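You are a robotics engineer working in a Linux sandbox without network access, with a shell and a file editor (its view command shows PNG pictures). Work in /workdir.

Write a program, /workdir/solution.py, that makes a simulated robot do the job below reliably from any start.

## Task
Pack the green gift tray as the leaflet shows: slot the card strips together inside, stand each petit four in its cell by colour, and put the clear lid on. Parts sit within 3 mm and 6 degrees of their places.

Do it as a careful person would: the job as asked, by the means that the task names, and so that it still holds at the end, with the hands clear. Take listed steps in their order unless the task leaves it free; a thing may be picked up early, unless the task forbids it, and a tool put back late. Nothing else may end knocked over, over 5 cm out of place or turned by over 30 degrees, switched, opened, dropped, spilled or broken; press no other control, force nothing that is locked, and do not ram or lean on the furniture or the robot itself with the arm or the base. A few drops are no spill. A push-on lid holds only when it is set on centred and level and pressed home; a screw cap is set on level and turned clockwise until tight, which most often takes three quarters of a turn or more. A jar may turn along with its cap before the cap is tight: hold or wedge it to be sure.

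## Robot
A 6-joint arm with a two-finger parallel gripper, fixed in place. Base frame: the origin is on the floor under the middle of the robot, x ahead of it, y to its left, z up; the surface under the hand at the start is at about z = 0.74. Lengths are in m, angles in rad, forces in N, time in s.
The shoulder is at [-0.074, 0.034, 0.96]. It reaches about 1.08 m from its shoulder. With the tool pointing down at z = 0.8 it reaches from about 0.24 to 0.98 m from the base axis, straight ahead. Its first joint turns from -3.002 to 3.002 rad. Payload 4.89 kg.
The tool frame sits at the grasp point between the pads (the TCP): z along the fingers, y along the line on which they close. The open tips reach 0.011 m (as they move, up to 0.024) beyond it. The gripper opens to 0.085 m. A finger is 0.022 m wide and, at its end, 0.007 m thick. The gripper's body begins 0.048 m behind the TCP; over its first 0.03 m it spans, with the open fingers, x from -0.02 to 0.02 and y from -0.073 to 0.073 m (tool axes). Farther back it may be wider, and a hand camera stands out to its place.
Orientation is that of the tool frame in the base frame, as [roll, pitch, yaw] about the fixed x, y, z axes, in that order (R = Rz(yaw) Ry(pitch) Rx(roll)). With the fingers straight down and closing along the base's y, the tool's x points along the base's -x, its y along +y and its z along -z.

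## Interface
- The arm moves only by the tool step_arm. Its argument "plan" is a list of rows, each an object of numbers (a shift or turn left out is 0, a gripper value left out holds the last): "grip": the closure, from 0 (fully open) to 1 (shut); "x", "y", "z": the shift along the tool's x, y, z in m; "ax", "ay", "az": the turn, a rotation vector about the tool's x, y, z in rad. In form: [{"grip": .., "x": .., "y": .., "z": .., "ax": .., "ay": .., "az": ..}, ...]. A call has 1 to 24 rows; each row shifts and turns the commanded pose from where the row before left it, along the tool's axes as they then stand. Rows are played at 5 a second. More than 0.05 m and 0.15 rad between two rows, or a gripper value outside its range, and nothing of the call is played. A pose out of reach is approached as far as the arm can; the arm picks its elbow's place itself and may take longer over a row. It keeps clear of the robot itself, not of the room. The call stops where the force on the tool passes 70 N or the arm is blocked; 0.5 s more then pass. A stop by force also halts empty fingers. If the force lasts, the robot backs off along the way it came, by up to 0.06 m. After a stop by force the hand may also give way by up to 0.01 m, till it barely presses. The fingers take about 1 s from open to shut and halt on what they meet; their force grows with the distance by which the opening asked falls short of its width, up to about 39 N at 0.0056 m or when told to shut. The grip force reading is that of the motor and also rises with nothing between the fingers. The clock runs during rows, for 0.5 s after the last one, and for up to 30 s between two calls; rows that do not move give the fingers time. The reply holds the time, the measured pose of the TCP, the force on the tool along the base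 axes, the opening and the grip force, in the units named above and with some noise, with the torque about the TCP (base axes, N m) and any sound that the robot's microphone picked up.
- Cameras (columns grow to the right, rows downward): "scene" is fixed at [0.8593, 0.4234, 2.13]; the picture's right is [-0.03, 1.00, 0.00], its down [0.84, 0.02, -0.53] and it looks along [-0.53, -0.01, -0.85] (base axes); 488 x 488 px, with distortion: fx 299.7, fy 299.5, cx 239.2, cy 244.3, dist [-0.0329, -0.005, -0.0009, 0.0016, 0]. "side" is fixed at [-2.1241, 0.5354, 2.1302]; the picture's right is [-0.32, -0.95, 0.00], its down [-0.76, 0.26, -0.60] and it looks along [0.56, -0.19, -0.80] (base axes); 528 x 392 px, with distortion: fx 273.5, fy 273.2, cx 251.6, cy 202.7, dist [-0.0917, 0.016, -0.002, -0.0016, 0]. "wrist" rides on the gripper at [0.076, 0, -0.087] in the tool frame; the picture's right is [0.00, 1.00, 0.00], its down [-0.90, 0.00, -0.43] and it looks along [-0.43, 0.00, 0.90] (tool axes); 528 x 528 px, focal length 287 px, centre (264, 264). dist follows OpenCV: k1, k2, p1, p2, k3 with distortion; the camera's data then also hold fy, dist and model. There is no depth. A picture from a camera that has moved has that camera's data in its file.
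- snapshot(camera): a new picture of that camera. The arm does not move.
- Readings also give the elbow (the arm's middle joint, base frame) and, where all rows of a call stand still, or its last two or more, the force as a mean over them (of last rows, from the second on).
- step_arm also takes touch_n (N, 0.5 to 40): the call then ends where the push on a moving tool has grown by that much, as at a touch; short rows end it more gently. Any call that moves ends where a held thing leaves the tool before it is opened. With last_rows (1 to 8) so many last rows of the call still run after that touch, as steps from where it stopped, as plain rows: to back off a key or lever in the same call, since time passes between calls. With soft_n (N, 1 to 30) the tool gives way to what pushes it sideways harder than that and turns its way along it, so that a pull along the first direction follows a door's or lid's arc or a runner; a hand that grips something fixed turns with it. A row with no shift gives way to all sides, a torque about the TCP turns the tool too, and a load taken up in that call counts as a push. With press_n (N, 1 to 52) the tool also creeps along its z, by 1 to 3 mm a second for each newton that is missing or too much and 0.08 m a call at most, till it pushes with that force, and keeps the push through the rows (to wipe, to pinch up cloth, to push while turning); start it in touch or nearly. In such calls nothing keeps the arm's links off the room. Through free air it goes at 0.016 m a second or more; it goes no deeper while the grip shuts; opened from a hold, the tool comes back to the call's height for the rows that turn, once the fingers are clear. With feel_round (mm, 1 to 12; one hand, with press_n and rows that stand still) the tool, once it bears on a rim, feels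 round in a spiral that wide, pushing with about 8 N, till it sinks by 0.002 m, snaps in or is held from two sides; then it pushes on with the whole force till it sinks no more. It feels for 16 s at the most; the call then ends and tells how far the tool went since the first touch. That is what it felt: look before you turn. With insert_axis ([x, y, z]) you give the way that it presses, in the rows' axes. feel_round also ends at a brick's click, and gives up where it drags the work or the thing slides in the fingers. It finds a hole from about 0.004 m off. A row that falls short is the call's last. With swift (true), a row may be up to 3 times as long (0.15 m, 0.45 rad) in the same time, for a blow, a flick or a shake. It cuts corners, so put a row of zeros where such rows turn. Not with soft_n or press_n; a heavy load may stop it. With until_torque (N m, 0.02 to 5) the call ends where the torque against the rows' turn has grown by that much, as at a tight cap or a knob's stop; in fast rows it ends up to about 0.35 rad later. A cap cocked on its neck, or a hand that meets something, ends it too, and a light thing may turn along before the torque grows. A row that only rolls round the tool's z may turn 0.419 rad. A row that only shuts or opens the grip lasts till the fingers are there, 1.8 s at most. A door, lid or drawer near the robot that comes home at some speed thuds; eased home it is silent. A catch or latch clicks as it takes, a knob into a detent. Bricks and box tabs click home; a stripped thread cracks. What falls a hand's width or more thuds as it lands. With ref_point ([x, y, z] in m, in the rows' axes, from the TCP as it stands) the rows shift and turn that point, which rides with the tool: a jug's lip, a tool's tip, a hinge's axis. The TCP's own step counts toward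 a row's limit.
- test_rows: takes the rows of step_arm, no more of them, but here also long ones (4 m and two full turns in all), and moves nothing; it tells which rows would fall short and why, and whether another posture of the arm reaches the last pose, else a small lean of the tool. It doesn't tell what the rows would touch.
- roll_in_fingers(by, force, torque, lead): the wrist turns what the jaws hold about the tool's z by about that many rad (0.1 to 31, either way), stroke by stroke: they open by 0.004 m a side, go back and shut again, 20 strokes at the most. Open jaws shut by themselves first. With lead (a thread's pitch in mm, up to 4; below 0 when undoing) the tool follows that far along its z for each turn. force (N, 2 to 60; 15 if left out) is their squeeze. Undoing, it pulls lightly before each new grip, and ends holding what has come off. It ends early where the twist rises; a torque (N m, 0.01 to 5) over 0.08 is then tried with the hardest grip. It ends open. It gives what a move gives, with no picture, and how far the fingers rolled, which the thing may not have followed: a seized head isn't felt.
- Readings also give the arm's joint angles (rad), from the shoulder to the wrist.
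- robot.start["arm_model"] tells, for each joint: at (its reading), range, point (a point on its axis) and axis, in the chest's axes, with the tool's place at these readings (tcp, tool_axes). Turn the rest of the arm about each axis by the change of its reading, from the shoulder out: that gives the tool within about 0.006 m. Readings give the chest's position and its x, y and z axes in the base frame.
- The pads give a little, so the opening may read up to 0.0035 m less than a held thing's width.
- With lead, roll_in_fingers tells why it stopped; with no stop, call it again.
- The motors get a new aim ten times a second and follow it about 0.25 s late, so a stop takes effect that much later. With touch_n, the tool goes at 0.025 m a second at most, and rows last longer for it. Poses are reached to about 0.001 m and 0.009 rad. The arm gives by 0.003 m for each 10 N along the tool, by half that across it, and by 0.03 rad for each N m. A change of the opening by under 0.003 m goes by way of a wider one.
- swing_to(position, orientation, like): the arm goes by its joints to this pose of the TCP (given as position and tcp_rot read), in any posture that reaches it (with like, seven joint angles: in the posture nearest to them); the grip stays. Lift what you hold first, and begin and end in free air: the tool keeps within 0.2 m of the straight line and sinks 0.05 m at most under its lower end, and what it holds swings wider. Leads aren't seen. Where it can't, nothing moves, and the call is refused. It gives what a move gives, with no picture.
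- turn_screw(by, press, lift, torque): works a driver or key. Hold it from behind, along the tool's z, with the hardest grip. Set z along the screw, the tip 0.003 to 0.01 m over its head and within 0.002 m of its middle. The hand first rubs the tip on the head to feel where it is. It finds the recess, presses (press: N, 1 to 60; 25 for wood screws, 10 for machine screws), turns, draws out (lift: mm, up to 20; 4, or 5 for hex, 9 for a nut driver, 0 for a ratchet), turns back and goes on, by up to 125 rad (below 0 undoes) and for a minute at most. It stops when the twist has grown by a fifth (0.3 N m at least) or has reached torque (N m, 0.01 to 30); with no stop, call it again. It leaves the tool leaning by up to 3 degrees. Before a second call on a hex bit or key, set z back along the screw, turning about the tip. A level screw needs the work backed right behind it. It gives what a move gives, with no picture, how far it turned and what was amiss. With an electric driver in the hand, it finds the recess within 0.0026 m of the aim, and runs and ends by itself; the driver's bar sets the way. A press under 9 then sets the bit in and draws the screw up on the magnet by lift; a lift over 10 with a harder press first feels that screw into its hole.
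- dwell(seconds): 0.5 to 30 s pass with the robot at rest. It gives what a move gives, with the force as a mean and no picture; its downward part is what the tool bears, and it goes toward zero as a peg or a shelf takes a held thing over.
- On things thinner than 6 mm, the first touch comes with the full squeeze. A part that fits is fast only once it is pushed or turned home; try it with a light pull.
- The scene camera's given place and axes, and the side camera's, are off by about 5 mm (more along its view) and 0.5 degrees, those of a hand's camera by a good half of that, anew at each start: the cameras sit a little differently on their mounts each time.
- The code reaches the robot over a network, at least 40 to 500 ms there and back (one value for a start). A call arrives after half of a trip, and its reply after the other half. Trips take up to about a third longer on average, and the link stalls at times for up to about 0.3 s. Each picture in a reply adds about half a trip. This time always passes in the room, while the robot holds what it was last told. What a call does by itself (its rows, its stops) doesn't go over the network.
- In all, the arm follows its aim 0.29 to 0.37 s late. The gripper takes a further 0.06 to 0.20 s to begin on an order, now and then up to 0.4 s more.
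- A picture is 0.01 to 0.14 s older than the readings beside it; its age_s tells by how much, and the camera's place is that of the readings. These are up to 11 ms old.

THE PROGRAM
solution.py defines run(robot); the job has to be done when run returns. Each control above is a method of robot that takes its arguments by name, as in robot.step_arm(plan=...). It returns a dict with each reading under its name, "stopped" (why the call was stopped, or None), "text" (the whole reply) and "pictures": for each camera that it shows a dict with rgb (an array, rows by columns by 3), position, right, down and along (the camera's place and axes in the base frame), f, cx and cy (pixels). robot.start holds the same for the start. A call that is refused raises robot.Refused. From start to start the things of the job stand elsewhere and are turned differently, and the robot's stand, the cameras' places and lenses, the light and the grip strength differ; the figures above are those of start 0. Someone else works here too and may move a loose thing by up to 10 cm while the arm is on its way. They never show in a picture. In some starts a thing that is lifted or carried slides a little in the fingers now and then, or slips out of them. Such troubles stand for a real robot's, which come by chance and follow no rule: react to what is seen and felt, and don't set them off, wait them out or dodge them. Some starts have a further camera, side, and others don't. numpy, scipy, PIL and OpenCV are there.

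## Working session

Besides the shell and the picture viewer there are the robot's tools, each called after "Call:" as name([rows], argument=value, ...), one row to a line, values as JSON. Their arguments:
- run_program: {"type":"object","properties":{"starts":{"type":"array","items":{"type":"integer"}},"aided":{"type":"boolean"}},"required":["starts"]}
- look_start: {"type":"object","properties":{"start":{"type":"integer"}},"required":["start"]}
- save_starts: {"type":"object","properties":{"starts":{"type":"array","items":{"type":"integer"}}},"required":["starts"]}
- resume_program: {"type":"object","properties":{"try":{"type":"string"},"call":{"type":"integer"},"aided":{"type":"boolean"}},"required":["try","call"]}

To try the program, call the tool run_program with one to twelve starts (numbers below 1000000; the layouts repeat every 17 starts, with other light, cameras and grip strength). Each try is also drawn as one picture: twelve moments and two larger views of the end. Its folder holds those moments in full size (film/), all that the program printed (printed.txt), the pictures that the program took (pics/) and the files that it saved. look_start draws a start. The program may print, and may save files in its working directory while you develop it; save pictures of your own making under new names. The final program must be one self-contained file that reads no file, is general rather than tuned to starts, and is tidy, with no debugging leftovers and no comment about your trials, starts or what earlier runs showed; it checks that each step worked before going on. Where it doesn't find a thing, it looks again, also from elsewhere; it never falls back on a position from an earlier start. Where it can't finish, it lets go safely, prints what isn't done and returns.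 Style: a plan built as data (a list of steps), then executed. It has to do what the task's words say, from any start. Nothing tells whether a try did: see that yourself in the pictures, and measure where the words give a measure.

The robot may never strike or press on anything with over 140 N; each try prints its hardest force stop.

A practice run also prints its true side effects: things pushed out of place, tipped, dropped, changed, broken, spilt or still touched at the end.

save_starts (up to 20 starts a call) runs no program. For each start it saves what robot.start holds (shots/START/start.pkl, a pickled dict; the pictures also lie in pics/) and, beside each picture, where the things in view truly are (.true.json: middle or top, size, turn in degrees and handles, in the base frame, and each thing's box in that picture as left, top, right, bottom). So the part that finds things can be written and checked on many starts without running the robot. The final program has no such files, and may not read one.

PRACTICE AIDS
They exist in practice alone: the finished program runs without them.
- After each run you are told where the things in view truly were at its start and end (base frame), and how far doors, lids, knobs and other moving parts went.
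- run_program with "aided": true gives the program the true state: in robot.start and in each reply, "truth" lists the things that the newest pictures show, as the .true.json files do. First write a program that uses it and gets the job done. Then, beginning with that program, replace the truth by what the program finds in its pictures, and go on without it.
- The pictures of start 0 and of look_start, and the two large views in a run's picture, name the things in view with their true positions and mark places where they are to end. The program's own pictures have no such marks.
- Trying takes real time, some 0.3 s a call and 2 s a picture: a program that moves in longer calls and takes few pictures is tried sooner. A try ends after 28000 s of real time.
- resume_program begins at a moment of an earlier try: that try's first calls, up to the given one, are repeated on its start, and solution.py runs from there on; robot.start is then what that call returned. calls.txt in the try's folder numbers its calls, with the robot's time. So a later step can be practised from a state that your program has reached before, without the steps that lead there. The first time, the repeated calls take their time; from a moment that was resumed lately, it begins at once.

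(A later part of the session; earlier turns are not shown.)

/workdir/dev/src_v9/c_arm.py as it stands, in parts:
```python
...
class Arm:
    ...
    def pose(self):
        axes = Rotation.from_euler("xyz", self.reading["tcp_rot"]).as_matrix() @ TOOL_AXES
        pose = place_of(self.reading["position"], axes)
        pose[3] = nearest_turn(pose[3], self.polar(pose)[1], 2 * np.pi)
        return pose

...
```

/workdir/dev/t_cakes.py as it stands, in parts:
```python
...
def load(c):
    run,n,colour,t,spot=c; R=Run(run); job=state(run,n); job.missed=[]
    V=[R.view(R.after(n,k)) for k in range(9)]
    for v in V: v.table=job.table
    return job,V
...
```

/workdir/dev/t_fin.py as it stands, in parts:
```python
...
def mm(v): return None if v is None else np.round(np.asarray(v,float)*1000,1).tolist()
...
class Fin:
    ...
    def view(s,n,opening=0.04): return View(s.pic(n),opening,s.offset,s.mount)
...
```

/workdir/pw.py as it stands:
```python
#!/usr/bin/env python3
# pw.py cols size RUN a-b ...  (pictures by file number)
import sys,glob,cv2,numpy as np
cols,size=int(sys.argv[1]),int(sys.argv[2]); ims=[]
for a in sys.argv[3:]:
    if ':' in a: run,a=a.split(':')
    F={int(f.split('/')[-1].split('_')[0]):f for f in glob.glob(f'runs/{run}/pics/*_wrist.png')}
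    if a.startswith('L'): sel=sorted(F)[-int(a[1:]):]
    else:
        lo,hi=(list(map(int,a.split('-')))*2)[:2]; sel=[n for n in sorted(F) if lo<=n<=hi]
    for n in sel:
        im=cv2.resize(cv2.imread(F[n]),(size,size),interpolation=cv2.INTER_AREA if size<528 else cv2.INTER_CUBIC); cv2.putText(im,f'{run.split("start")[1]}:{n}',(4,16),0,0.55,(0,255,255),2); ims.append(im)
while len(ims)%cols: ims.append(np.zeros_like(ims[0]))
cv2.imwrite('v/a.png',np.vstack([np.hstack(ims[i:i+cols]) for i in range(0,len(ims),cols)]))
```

View /workdir/v/a.png

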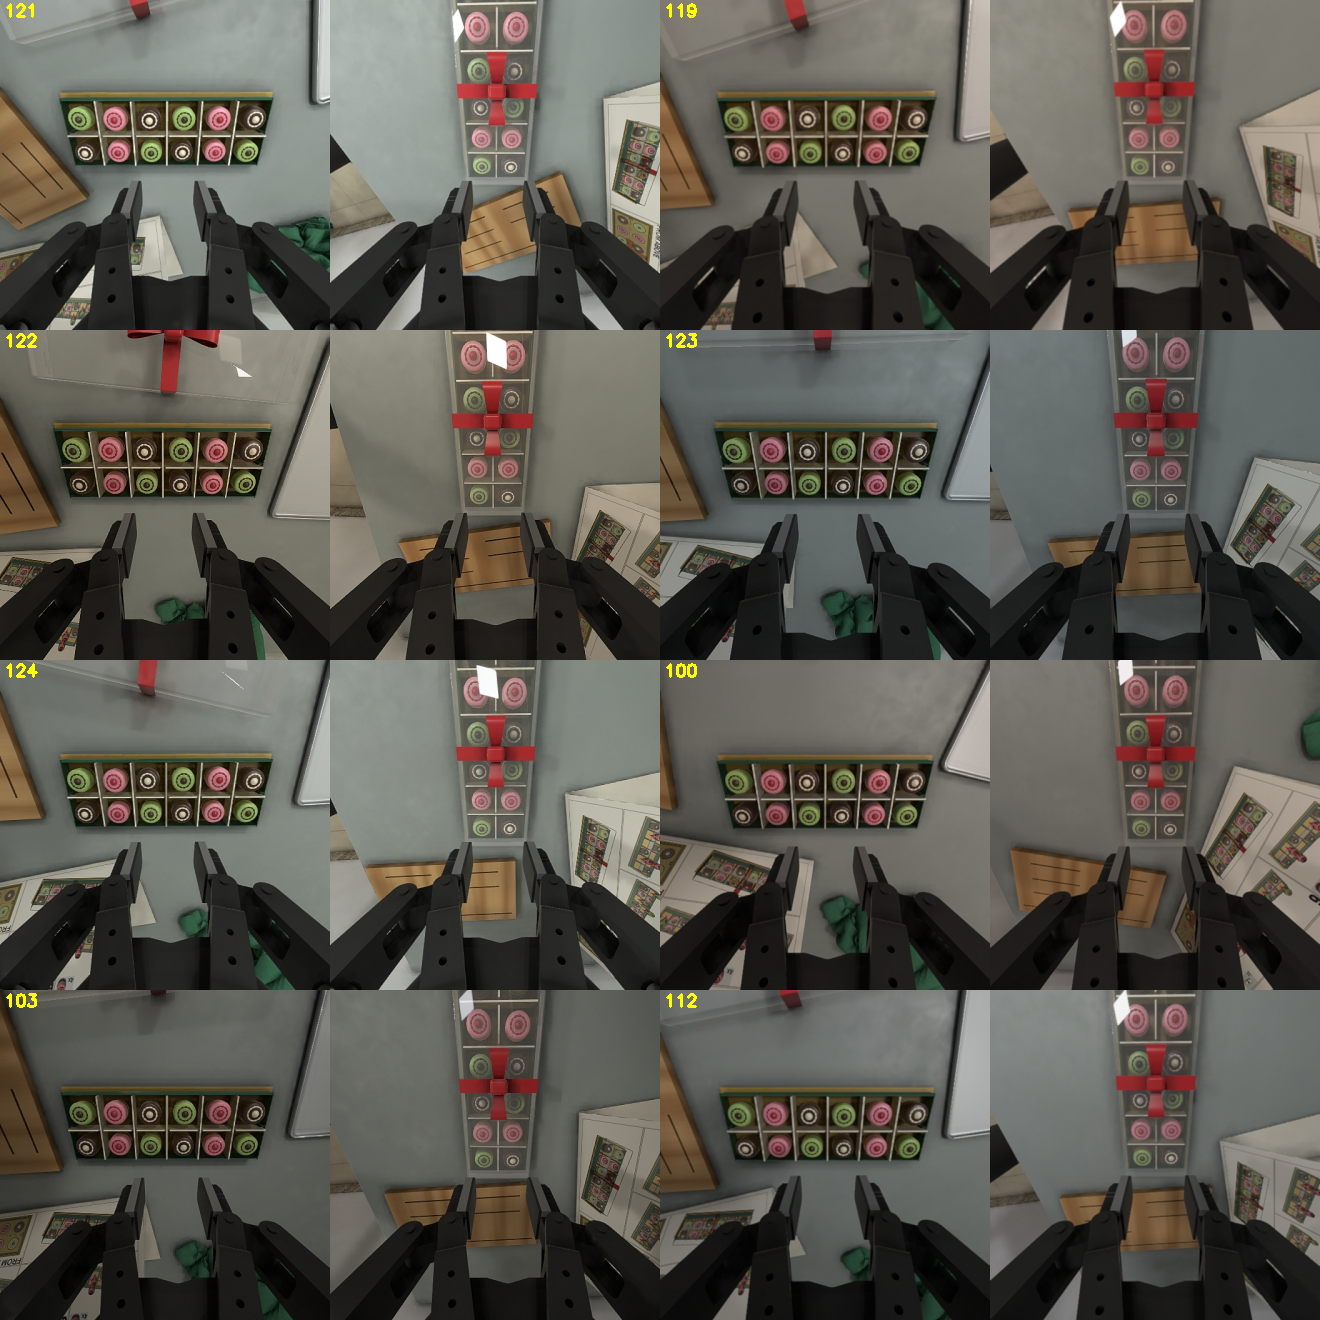

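```bash
cd /workdir && python3 - <<'E'
exec(open('/workdir/dev/t_fin.py').read())
R=Fin('050_start100'); print(R.worst, mm(R.mount), [ (n,round(R.view(n).pose[2],2)) for n in R.N[:26]])
E
python3 - <<'E'
import cv2,glob,numpy as np,json,os
print(os.listdir('/workdir/shots/3'),os.listdir('/workdir/shots/3/pics'))
d=json.load(open(glob.glob('/workdir/shots/3/pics/*wrist*.true.json')[0])); print(str(d)[:700])
E
```

```text
inf [-3.6, 2.3, 1.0, -2.7, -4.1, 0.2] [(0, np.float64(1.01)), (4, np.float64(1.18)), (6, np.float64(1.18)), (9, np.float64(1.18)), (12, np.float64(1.05)), (14, np.float64(0.82)), (17, np.float64(0.91)), (19, np.float64(1.05)), (22, np.float64(0.87)), (24, np.float64(0.88)), (27, np.float64(0.91)), (29, np.float64(0.82)), (36, np.float64(1.18)), (38, np.float64(1.18)), (41, np.float64(1.18)), (44, np.float64(1.05)), (46, np.float64(0.82)), (49, np.float64(0.91)), (51, np.float64(1.05)), (54, np.float64(0.87)), (56, np.float64(0.88)), (59, np.float64(0.91)), (61, np.float64(0.82)), (64, np.float64(1.05)), (66, np.float64(0.86)), (76, np.float64(0.85))]
['start.pkl', 'pics'] ['000_wrist.true.json', '000_scene.png', '000_side.true.json', '000_wrist.json', '000_scene.json', '000_scene.true.json', '000_wrist.png', '000_side.json', '000_side.png']
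{'time_s': 0.0, 'things': [{'name': 'green gift tray', 'centre': [0.417, 0.418, 0.752], 'size': [0.306, 0.114, 0.024], 'yaw': -43.0, 'tilt': 0, 'foot_top_z': [0.74, 0.764], 'box': [130, 402, 283, 503]}, {'name': 'long card strip', 'centre': [0.675, 0.165, 0.759], 'size': [0.287, 0.002, 0.026], 'yaw': 57.0, 'tilt': 0, 'foot_top_z': [0.746, 0.772], 'box': [22, 519, 47, 528]}, {'name': 'short card strip', 'centre': [0.532, 0.174, 0.759], 'size': [0.095, 0.002, 0.026], 'yaw': 57.0, 'tilt': 0, 'foot_top_z': [0.746, 0.772]}, {'name': 'short card strip', 'centre': [0.566, 0.152, 0.759], 'size': [0.095, 0.002, 0.026], 'yaw': 57.0, 'tilt': 0, 'foot_top_z': [0.746, 0.772]}, {'name': 'short card strip'
```

View /workdir/v/b.png

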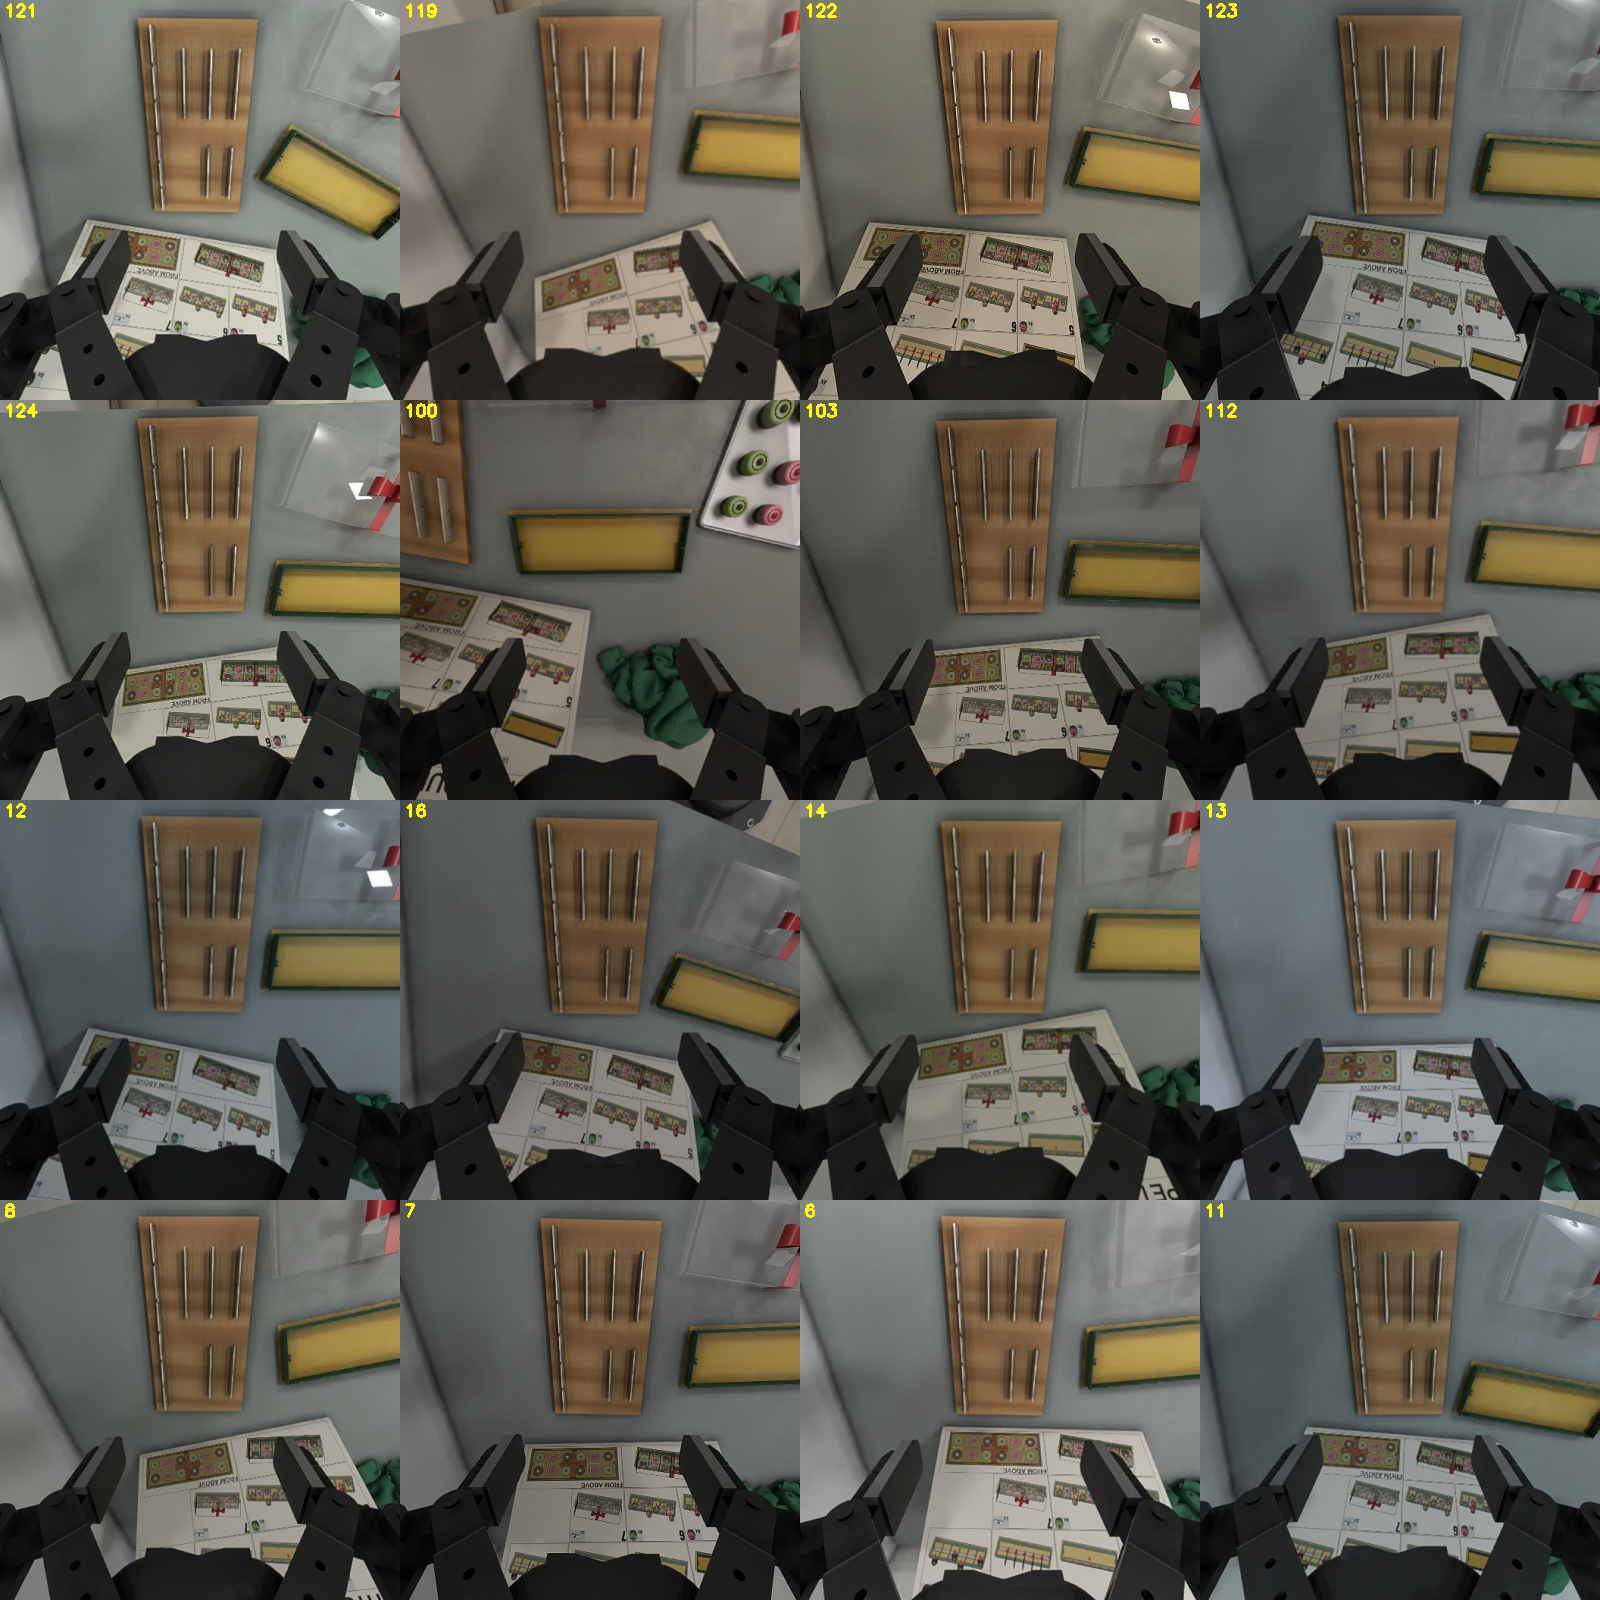

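```bash
cd /workdir && python3 - <<'E'
import cv2,numpy as np
b=cv2.imread('v/b.png'); T=[]
for (r,c,x,y) in ((0,1,130,245),(0,2,55,205),(0,3,105,205),(1,0,110,245),(1,2,115,230),(2,1,105,215),(2,2,110,215),(2,3,110,225),(3,0,135,230),(3,1,115,225),(3,2,135,210),(3,3,100,210)):
    T.append(cv2.resize(b[r*400+y:r*400+y+75,c*400+x:c*400+x+120],None,fx=4,fy=4,interpolation=cv2.INTER_CUBIC))
im=np.vstack([np.hstack(T[i:i+3]) for i in range(0,12,3)]); cv2.imwrite('v/c.png',cv2.convertScaleAbs(im,alpha=1.6))
E
md5sum solution.py
```

```text
38e42292ce934b3cd9358189559f53b1  solution.py
```

View /workdir/v/c.png

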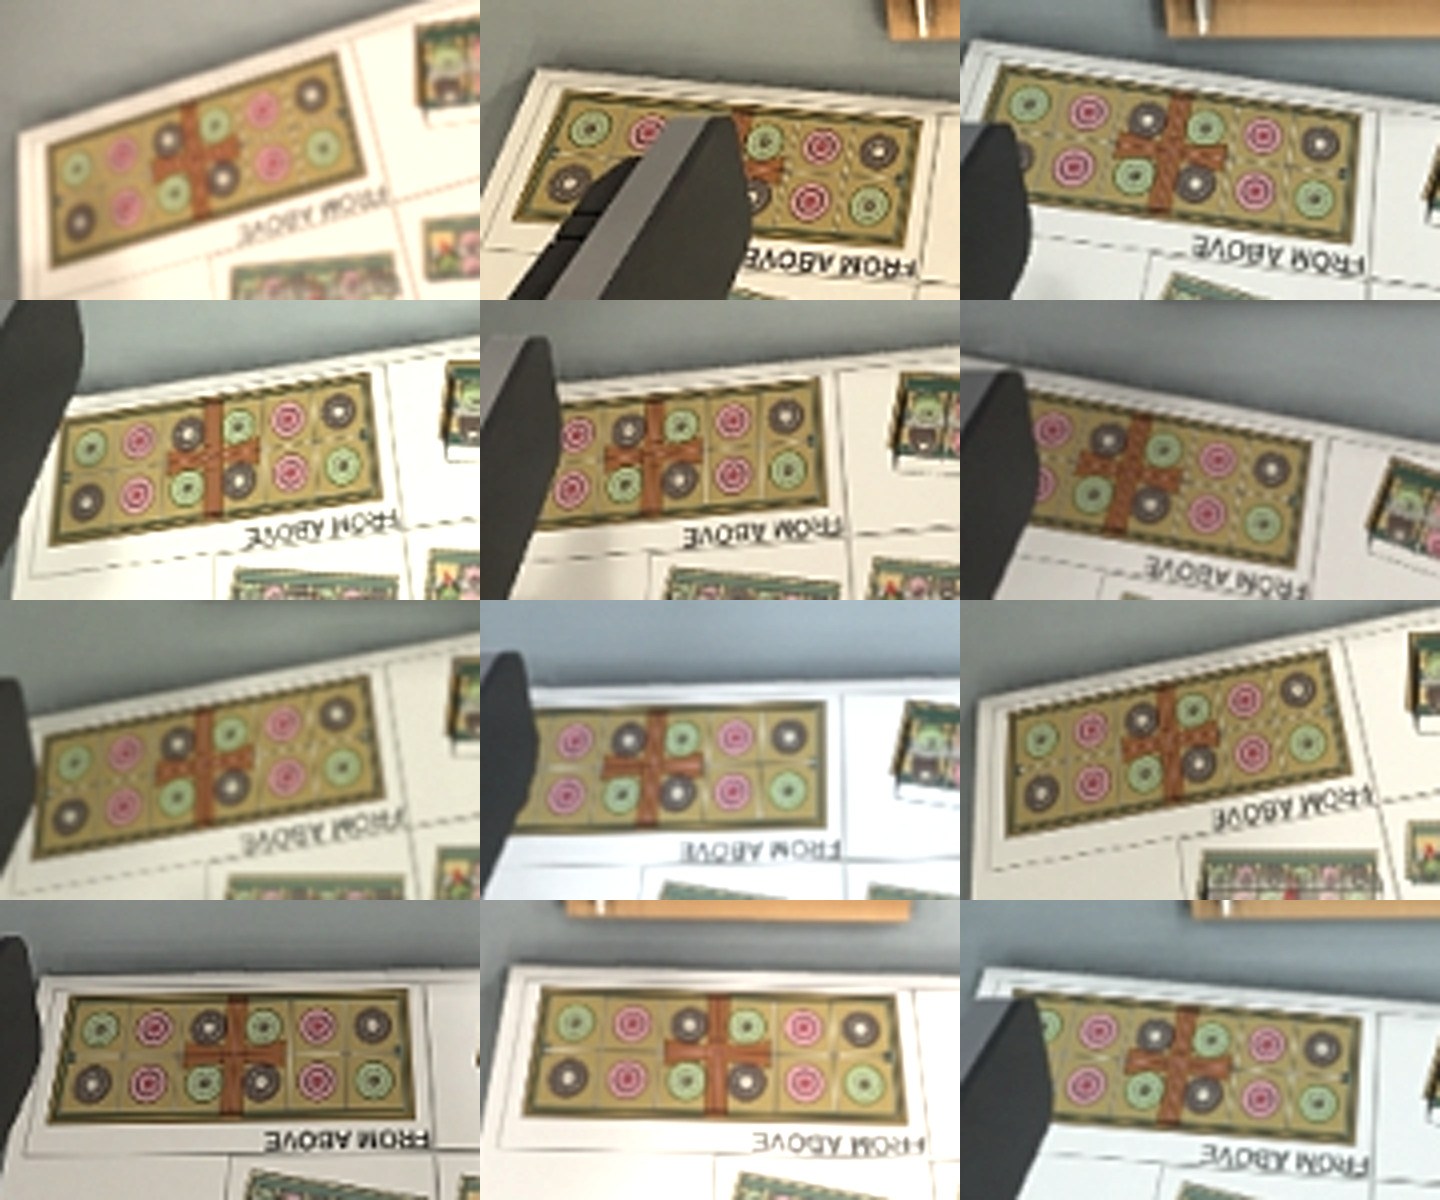

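Call:
run_program(starts=[125,126,127,128,130])

```text
start 125: the program ran to its end; ended at 983 s after 441 calls; force stops 0; side effects: none; picture: runs/053_start125/film.png
truly, at the start (base frame, m): green gift tray middle [0.502, 0.498, 0.752], turned -40.0 degrees; long card strip middle [0.736, 0.212, 0.759], turned 43.0 degrees; short card strip middle [0.6, 0.255, 0.759], turned 43.0 degrees; short card strip middle [0.627, 0.226, 0.759], turned 43.0 degrees; short card strip middle [0.655, 0.197, 0.759], turned 43.0 degrees; short card strip middle [0.701, 0.351, 0.759], turned 43.0 degrees; short card strip middle [0.729, 0.322, 0.759], turned 43.0 degrees; brown chocolate petit four middle [0.035, 0.72, 0.757], turned 124.0 degrees; pink raspberry petit four middle [0.194, 0.605, 0.761], turned -45.0 degrees; green pistachio petit four middle [0.162, 0.517, 0.757], turned 59.0 degrees; brown chocolate petit four middle [0.194, 0.689, 0.761], turned -45.0 degrees; pink raspberry petit four middle [0.237, 0.647, 0.761], turned -45.0 degrees; green pistachio petit four middle [0.252, 0.581, 0.761], turned 28.0 degrees; green pistachio petit four middle [0.322, 0.647, 0.761], turned -45.0 degrees; pink raspberry petit four middle [0.296, 0.689, 0.761], turned 50.0 degrees; brown chocolate petit four middle [0.132, 0.795, 0.757], turned 66.0 degrees
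truly, at the end (base frame, m): green gift tray middle [0.51, 0.498, 0.752], turned -40.0 degrees; long card strip middle [0.509, 0.498, 0.757], turned -40.0 degrees; short card strip middle [0.436, 0.56, 0.757], turned 50.0 degrees; short card strip middle [0.473, 0.529, 0.757], turned 50.0 degrees; short card strip middle [0.546, 0.467, 0.757], turned 50.0 degrees; short card strip middle [0.583, 0.436, 0.757], turned 50.0 degrees; brown chocolate petit four middle [0.402, 0.556, 0.761], turned 84.0 degrees; pink raspberry petit four middle [0.469, 0.564, 0.761], turned -73.0 degrees; green pistachio petit four middle [0.433, 0.593, 0.761], turned 33.0 degrees; brown chocolate petit four middle [0.508, 0.532, 0.761], turned -75.0 degrees; pink raspberry petit four middle [0.582, 0.471, 0.761], turned -70.0 degrees; green pistachio petit four middle [0.545, 0.501, 0.761], turned 5.0 degrees; green pistachio petit four middle [0.476, 0.495, 0.761], turned -61.0 degrees; pink raspberry petit four middle [0.439, 0.526, 0.761], turned 30.0 degrees; brown chocolate petit four middle [0.513, 0.464, 0.761], turned 33.0 degrees; green pistachio petit four middle [0.585, 0.402, 0.761], turned -115.0 degrees

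start 126: the program ran to its end; ended at 925 s after 481 calls; force stops 0; side effects: none; picture: runs/053_start126/film.png
truly, at the start (base frame, m): green gift tray middle [0.466, 0.397, 0.752], turned -44.0 degrees; long card strip middle [0.698, 0.1, 0.759], turned 43.0 degrees; short card strip middle [0.562, 0.143, 0.759], turned 43.0 degrees; short card strip middle [0.589, 0.114, 0.759], turned 43.0 degrees; short card strip middle [0.616, 0.085, 0.759], turned 43.0 degrees; short card strip middle [0.664, 0.239, 0.759], turned 43.0 degrees; short card strip middle [0.691, 0.21, 0.759], turned 43.0 degrees; brown chocolate petit four middle [0.012, 0.636, 0.757], turned -90.0 degrees; pink raspberry petit four middle [0.089, 0.472, 0.757], turned -139.0 degrees; green pistachio petit four middle [0.133, 0.419, 0.757], turned 58.0 degrees; brown chocolate petit four middle [0.144, 0.591, 0.761], turned -111.0 degrees; pink raspberry petit four middle [0.192, 0.549, 0.761], turned 0.0 degrees; green pistachio petit four middle [0.222, 0.468, 0.761], turned 47.0 degrees; green pistachio petit four middle [0.286, 0.541, 0.761], turned -45.0 degrees; pink raspberry petit four middle [0.244, 0.583, 0.761], turned -45.0 degrees; brown chocolate petit four middle [0.202, 0.626, 0.761], turned -45.0 degrees
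truly, at the end (base frame, m): green gift tray middle [0.473, 0.4, 0.752], turned -44.0 degrees; long card strip middle [0.473, 0.4, 0.757], turned -44.0 degrees; short card strip middle [0.404, 0.466, 0.757], turned 47.0 degrees; short card strip middle [0.439, 0.433, 0.757], turned 47.0 degrees; short card strip middle [0.473, 0.4, 0.757], turned 46.0 degrees; short card strip middle [0.508, 0.367, 0.757], turned 47.0 degrees; short card strip middle [0.543, 0.334, 0.757], turned 46.0 degrees; brown chocolate petit four middle [0.369, 0.464, 0.761], turned -140.0 degrees; pink raspberry petit four middle [0.437, 0.467, 0.761], turned -179.0 degrees; green pistachio petit four middle [0.404, 0.5, 0.761], turned 30.0 degrees; brown chocolate petit four middle [0.577, 0.334, 0.761], turned 71.0 degrees; pink raspberry petit four middle [0.543, 0.368, 0.761], turned -45.0 degrees; green pistachio petit four middle [0.508, 0.4, 0.761], turned 25.0 degrees; green pistachio petit four middle [0.44, 0.399, 0.761], turned -63.0 degrees; pink raspberry petit four middle [0.404, 0.432, 0.761], turned -28.0 degrees; brown chocolate petit four middle [0.474, 0.365, 0.761], turned -76.0 degrees

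start 127: the program ran to its end; ended at 1309 s after 571 calls; force stops 0; side effects: none; picture: runs/053_start127/film.png
truly, at the start (base frame, m): green gift tray middle [0.488, 0.473, 0.752], turned -44.0 degrees; long card strip middle [0.677, 0.162, 0.759], turned 34.0 degrees; short card strip middle [0.55, 0.227, 0.759], turned 34.0 degrees; short card strip middle [0.572, 0.194, 0.759], turned 34.0 degrees; short card strip middle [0.666, 0.305, 0.759], turned 34.0 degrees; short card strip middle [0.688, 0.272, 0.759], turned 34.0 degrees; brown chocolate petit four middle [0.038, 0.607, 0.757], turned 174.0 degrees; pink raspberry petit four middle [0.092, 0.502, 0.757], turned -38.0 degrees; green pistachio petit four middle [0.177, 0.535, 0.761], turned 75.0 degrees; brown chocolate petit four middle [0.069, 0.727, 0.757], turned -40.0 degrees; pink raspberry petit four middle [0.122, 0.624, 0.761], turned -79.0 degrees; green pistachio petit four middle [0.244, 0.569, 0.761], turned -45.0 degrees; green pistachio petit four middle [0.286, 0.612, 0.761], turned -45.0 degrees; pink raspberry petit four middle [0.244, 0.654, 0.761], turned -45.0 degrees; brown chocolate petit four middle [0.127, 0.802, 0.757], turned -160.0 degrees; green pistachio petit four middle [0.314, 0.648, 0.761], turned -135.0 degrees
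truly, at the end (base frame, m): green gift tray middle [0.499, 0.476, 0.752], turned -44.0 degrees; long card strip middle [0.499, 0.476, 0.757], turned -44.0 degrees; short card strip middle [0.43, 0.542, 0.757], turned 46.0 degrees; short card strip middle [0.499, 0.476, 0.757], turned 45.0 degrees; short card strip middle [0.534, 0.442, 0.757], turned 45.0 degrees; short card strip middle [0.568, 0.409, 0.757], turned 45.0 degrees; short card strip middle [0.465, 0.509, 0.757], turned 46.0 degrees; brown chocolate petit four middle [0.499, 0.511, 0.761], turned 127.0 degrees; pink raspberry petit four middle [0.464, 0.544, 0.761], turned -80.0 degrees; green pistachio petit four middle [0.431, 0.577, 0.761], turned 42.0 degrees; brown chocolate petit four middle [0.602, 0.41, 0.761], turned 1.0 degrees; pink raspberry petit four middle [0.568, 0.444, 0.761], turned -120.0 degrees; green pistachio petit four middle [0.533, 0.478, 0.761], turned -70.0 degrees; green pistachio petit four middle [0.465, 0.476, 0.761], turned -68.0 degrees; pink raspberry petit four middle [0.431, 0.51, 0.761], turned -73.0 degrees; brown chocolate petit four middle [0.498, 0.444, 0.761], turned 134.0 degrees

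start 128: the program ran to its end; ended at 1057 s after 514 calls; force stops 0; side effects: none; picture: runs/053_start128/film.png
truly, at the start (base frame, m): green gift tray middle [0.428, 0.435, 0.752], turned 128.0 degrees; long card strip middle [0.642, 0.133, 0.759], turned 38.0 degrees; short card strip middle [0.509, 0.188, 0.759], turned 38.0 degrees; short card strip middle [0.534, 0.157, 0.759], turned 38.0 degrees; short card strip middle [0.559, 0.125, 0.759], turned 38.0 degrees; short card strip middle [0.619, 0.275, 0.759], turned 38.0 degrees; short card strip middle [0.644, 0.243, 0.759], turned 38.0 degrees; brown chocolate petit four middle [0.021, 0.537, 0.757], turned -21.0 degrees; pink raspberry petit four middle [0.066, 0.465, 0.757], turned 29.0 degrees; green pistachio petit four middle [0.151, 0.503, 0.761], turned -75.0 degrees; brown chocolate petit four middle [0.005, 0.71, 0.757], turned -101.0 degrees; pink raspberry petit four middle [0.166, 0.576, 0.761], turned -45.0 degrees; green pistachio petit four middle [0.209, 0.534, 0.761], turned -45.0 degrees; green pistachio petit four middle [0.251, 0.576, 0.761], turned -45.0 degrees; pink raspberry petit four middle [0.209, 0.619, 0.761], turned -45.0 degrees; brown chocolate petit four middle [0.07, 0.793, 0.757], turned 33.0 degrees
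truly, at the end (base frame, m): green gift tray middle [0.436, 0.435, 0.752], turned 128.0 degrees; long card strip middle [0.436, 0.435, 0.757], turned 128.0 degrees; short card strip middle [0.378, 0.511, 0.757], turned 38.0 degrees; short card strip middle [0.407, 0.473, 0.757], turned 38.0 degrees; short card strip middle [0.437, 0.435, 0.757], turned 38.0 degrees; short card strip middle [0.466, 0.397, 0.757], turned 38.0 degrees; short card strip middle [0.495, 0.359, 0.757], turned 37.0 degrees; brown chocolate petit four middle [0.441, 0.47, 0.761], turned -76.0 degrees; pink raspberry petit four middle [0.411, 0.507, 0.761], turned -22.0 degrees; green pistachio petit four middle [0.402, 0.44, 0.761], turned -112.0 degrees; brown chocolate petit four middle [0.529, 0.355, 0.761], turned -157.0 degrees; pink raspberry petit four middle [0.5, 0.395, 0.761], turned -88.0 degrees; green pistachio petit four middle [0.469, 0.432, 0.761], turned -111.0 degrees; green pistachio petit four middle [0.491, 0.325, 0.761], turned -78.0 degrees; pink raspberry petit four middle [0.373, 0.477, 0.761], turned 4.0 degrees; brown chocolate petit four middle [0.431, 0.402, 0.761], turned -17.0 degrees

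start 130: the program ran to its end; ended at 891 s after 407 calls; force stops 0; side effects: none; picture: runs/053_start130/film.png
truly, at the start (base frame, m): green gift tray middle [0.383, 0.599, 0.752], turned -45.0 degrees; long card strip middle [0.59, 0.302, 0.759], turned 57.0 degrees; short card strip middle [0.448, 0.312, 0.759], turned 57.0 degrees; short card strip middle [0.481, 0.29, 0.759], turned 57.0 degrees; short card strip middle [0.514, 0.268, 0.759], turned 57.0 degrees; short card strip middle [0.524, 0.429, 0.759], turned 57.0 degrees; short card strip middle [0.558, 0.407, 0.759], turned 57.0 degrees; brown chocolate petit four middle [-0.004, 0.714, 0.761], turned 57.0 degrees; pink raspberry petit four middle [0.029, 0.613, 0.757], turned -156.0 degrees; green pistachio petit four middle [0.055, 0.553, 0.757], turned 165.0 degrees; brown chocolate petit four middle [0.053, 0.76, 0.761], turned -45.0 degrees; pink raspberry petit four middle [0.082, 0.71, 0.761], turned -59.0 degrees; green pistachio petit four middle [0.148, 0.664, 0.761], turned -60.0 degrees; green pistachio petit four middle [0.18, 0.718, 0.761], turned -45.0 degrees; pink raspberry petit four middle [0.138, 0.76, 0.761], turned -45.0 degrees; brown chocolate petit four middle [0.019, 0.928, 0.757], turned -7.0 degrees
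truly, at the end (base frame, m): green gift tray middle [0.388, 0.603, 0.752], turned -45.0 degrees; long card strip middle [0.387, 0.604, 0.757], turned -45.0 degrees; short card strip middle [0.319, 0.671, 0.757], turned 46.0 degrees; short card strip middle [0.353, 0.637, 0.757], turned 46.0 degrees; short card strip middle [0.422, 0.57, 0.757], turned 45.0 degrees; short card strip middle [0.456, 0.537, 0.757], turned 45.0 degrees; brown chocolate petit four middle [0.388, 0.638, 0.761], turned 6.0 degrees; pink raspberry petit four middle [0.353, 0.672, 0.761], turned 155.0 degrees; green pistachio petit four middle [0.319, 0.706, 0.761], turned 121.0 degrees; brown chocolate petit four middle [0.49, 0.537, 0.761], turned -89.0 degrees; pink raspberry petit four middle [0.456, 0.571, 0.761], turned -101.0 degrees; green pistachio petit four middle [0.422, 0.604, 0.761], turned -95.0 degrees; green pistachio petit four middle [0.353, 0.603, 0.761], turned -81.0 degrees; pink raspberry petit four middle [0.319, 0.637, 0.761], turned -87.0 degrees; brown chocolate petit four middle [0.389, 0.57, 0.761], turned -58.0 degrees; green pistachio petit four middle [0.456, 0.502, 0.761], turned -78.0 degrees
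```

```bash
cd /workdir && python3 dev/t_chk.py 053_start125 053_start126 053_start127 053_start128 053_start130; cat runs/05[23]*/printed.txt | head; cat > dev/t_seq.py <<'E'
import sys,glob,json,numpy as np
for run in sys.argv[1:]:
    F={int(f.split('/')[-1].split('_')[0]):f for f in glob.glob(f'/workdir/runs/{run}/pics/*_wrist.json')}
    out=[]
    for n in sorted(F):
        d=json.load(open(F[n])); z=d['position'][2]-0.0866
        out.append(f"|{n}" if abs(z-0.93)<0.004 and abs(d['along'][2]+0.9025)<0.01 else '.')
    print(run[9:],''.join(out))
E
python3 dev/t_seq.py 052_start122 052_start121 052_start124 053_start125 053_start126 053_start127 053_start128
```

```text
start125 colours True cake max 1.6 mm strip 0.4 mm 0.5 deg | under lid n=6 max 1.5 | lid [0.9, 0.0, -0.0, 0.2, -0.0, -3.0] tray moved [-0.5, -0.9, 1.7]
start126 colours True cake max 1.7 mm strip 0.9 mm 0.4 deg | under lid n=6 max 1.9 | lid [-0.5, -0.4, 0.5, -2.3, 0.0, 2.8] tray moved [-1.0, 0.1, 0.0]
start127 colours True cake max 1.6 mm strip 1.0 mm 0.7 deg | under lid n=6 max 1.6 | lid [0.8, -0.3, -0.1, -0.2, 0.0, 2.1] tray moved [-0.3, 0.3, -1.0]
start128 colours True cake max 1.5 mm strip 0.5 mm 0.5 deg | under lid n=6 max 1.3 | lid [-0.2, 0.0, 0.3, 4.8, -0.0, 1.3] tray moved [-0.5, 0.1, -1.7]
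start130 colours True cake max 1.9 mm strip 1.1 mm 0.7 deg | under lid n=6 max 1.0 | lid [-0.7, -0.4, 0.3, 1.8, 0.0, 3.8] tray moved [-0.3, -1.2, -0.3]
122 ...............|60...|89...|116...|143...|169...|195...|215...|234...|254...|275...|294...|313...|332...|351...|370...|389...|408...|427......
121 ................|63...|93...|121...|148...|174...|199...|221...|240...|260..|268.|273...|292...|311...|330...|350...|369...|388...|407...|425...|445......
124 ...............|62...|92...|119...|146...|172...|198...|218...|238...|257...|277.|282...|301...|320...|340...|359...|378...|397...|415...|434......
125 ...............|61...|91...|118...|145...|171...|197...|217..|225.|230...|249...|269...|288...|308...|327...|346...|365...|384...|403...|422...|442...|465......
126 ...............|60...|89...|117...|144...|170...|196..|210....|222............|279...|298...|317...|337...|356...|374...|393...|412...|431...|450...|469...|487...|506......
127 ...............|61...|91..|105...|133...|159...|185...|210...|230...|251..|265.|269...|288...|308...|327...|346...|365...|384...|403...|422...|441...|464..|477....|489....................|583...|601......
128 ...................|74...|87|90|92.|123...|149...|175...|200...|225...|250...|270...|290...|309...|329...|349...|368...|386...|405..|414.|418...|437...|455...|474...|493...|516...|539......
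```

View /workdir/v/a.png

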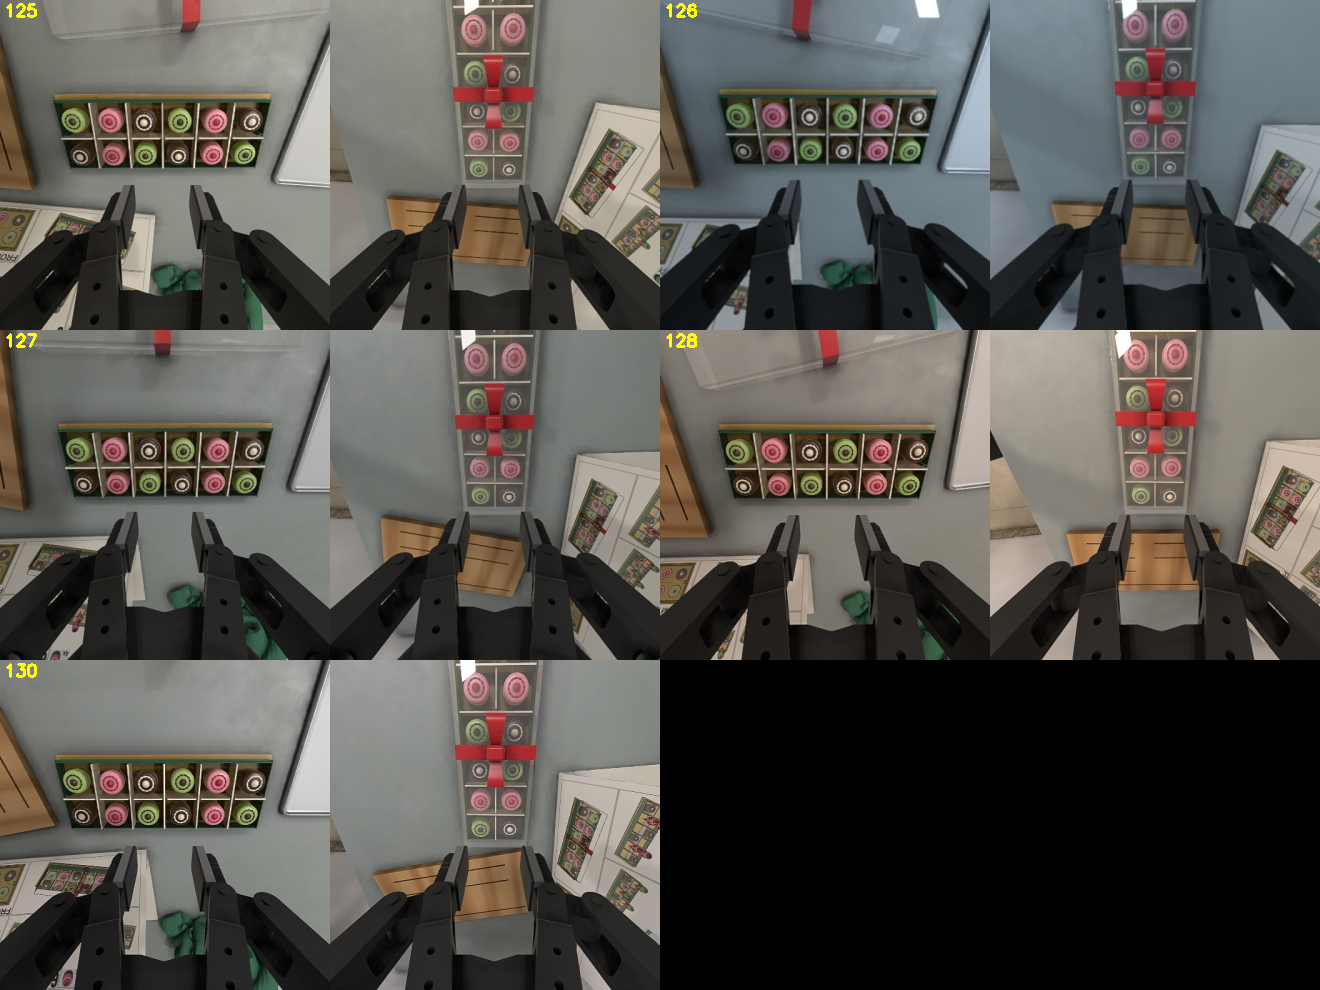

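```bash
cd /workdir && ./pw.py 7 260 052_start121:261-280 052_start124:277-287 053_start125:218-236 053_start128:406-424 053_start126:197-236 && cp v/a.png v/b.png && ./pw.py 7 260 053_start127:92-113 053_start127:252-269 053_start127:465-535 053_start128:50-100
```

```text
(no output)
```

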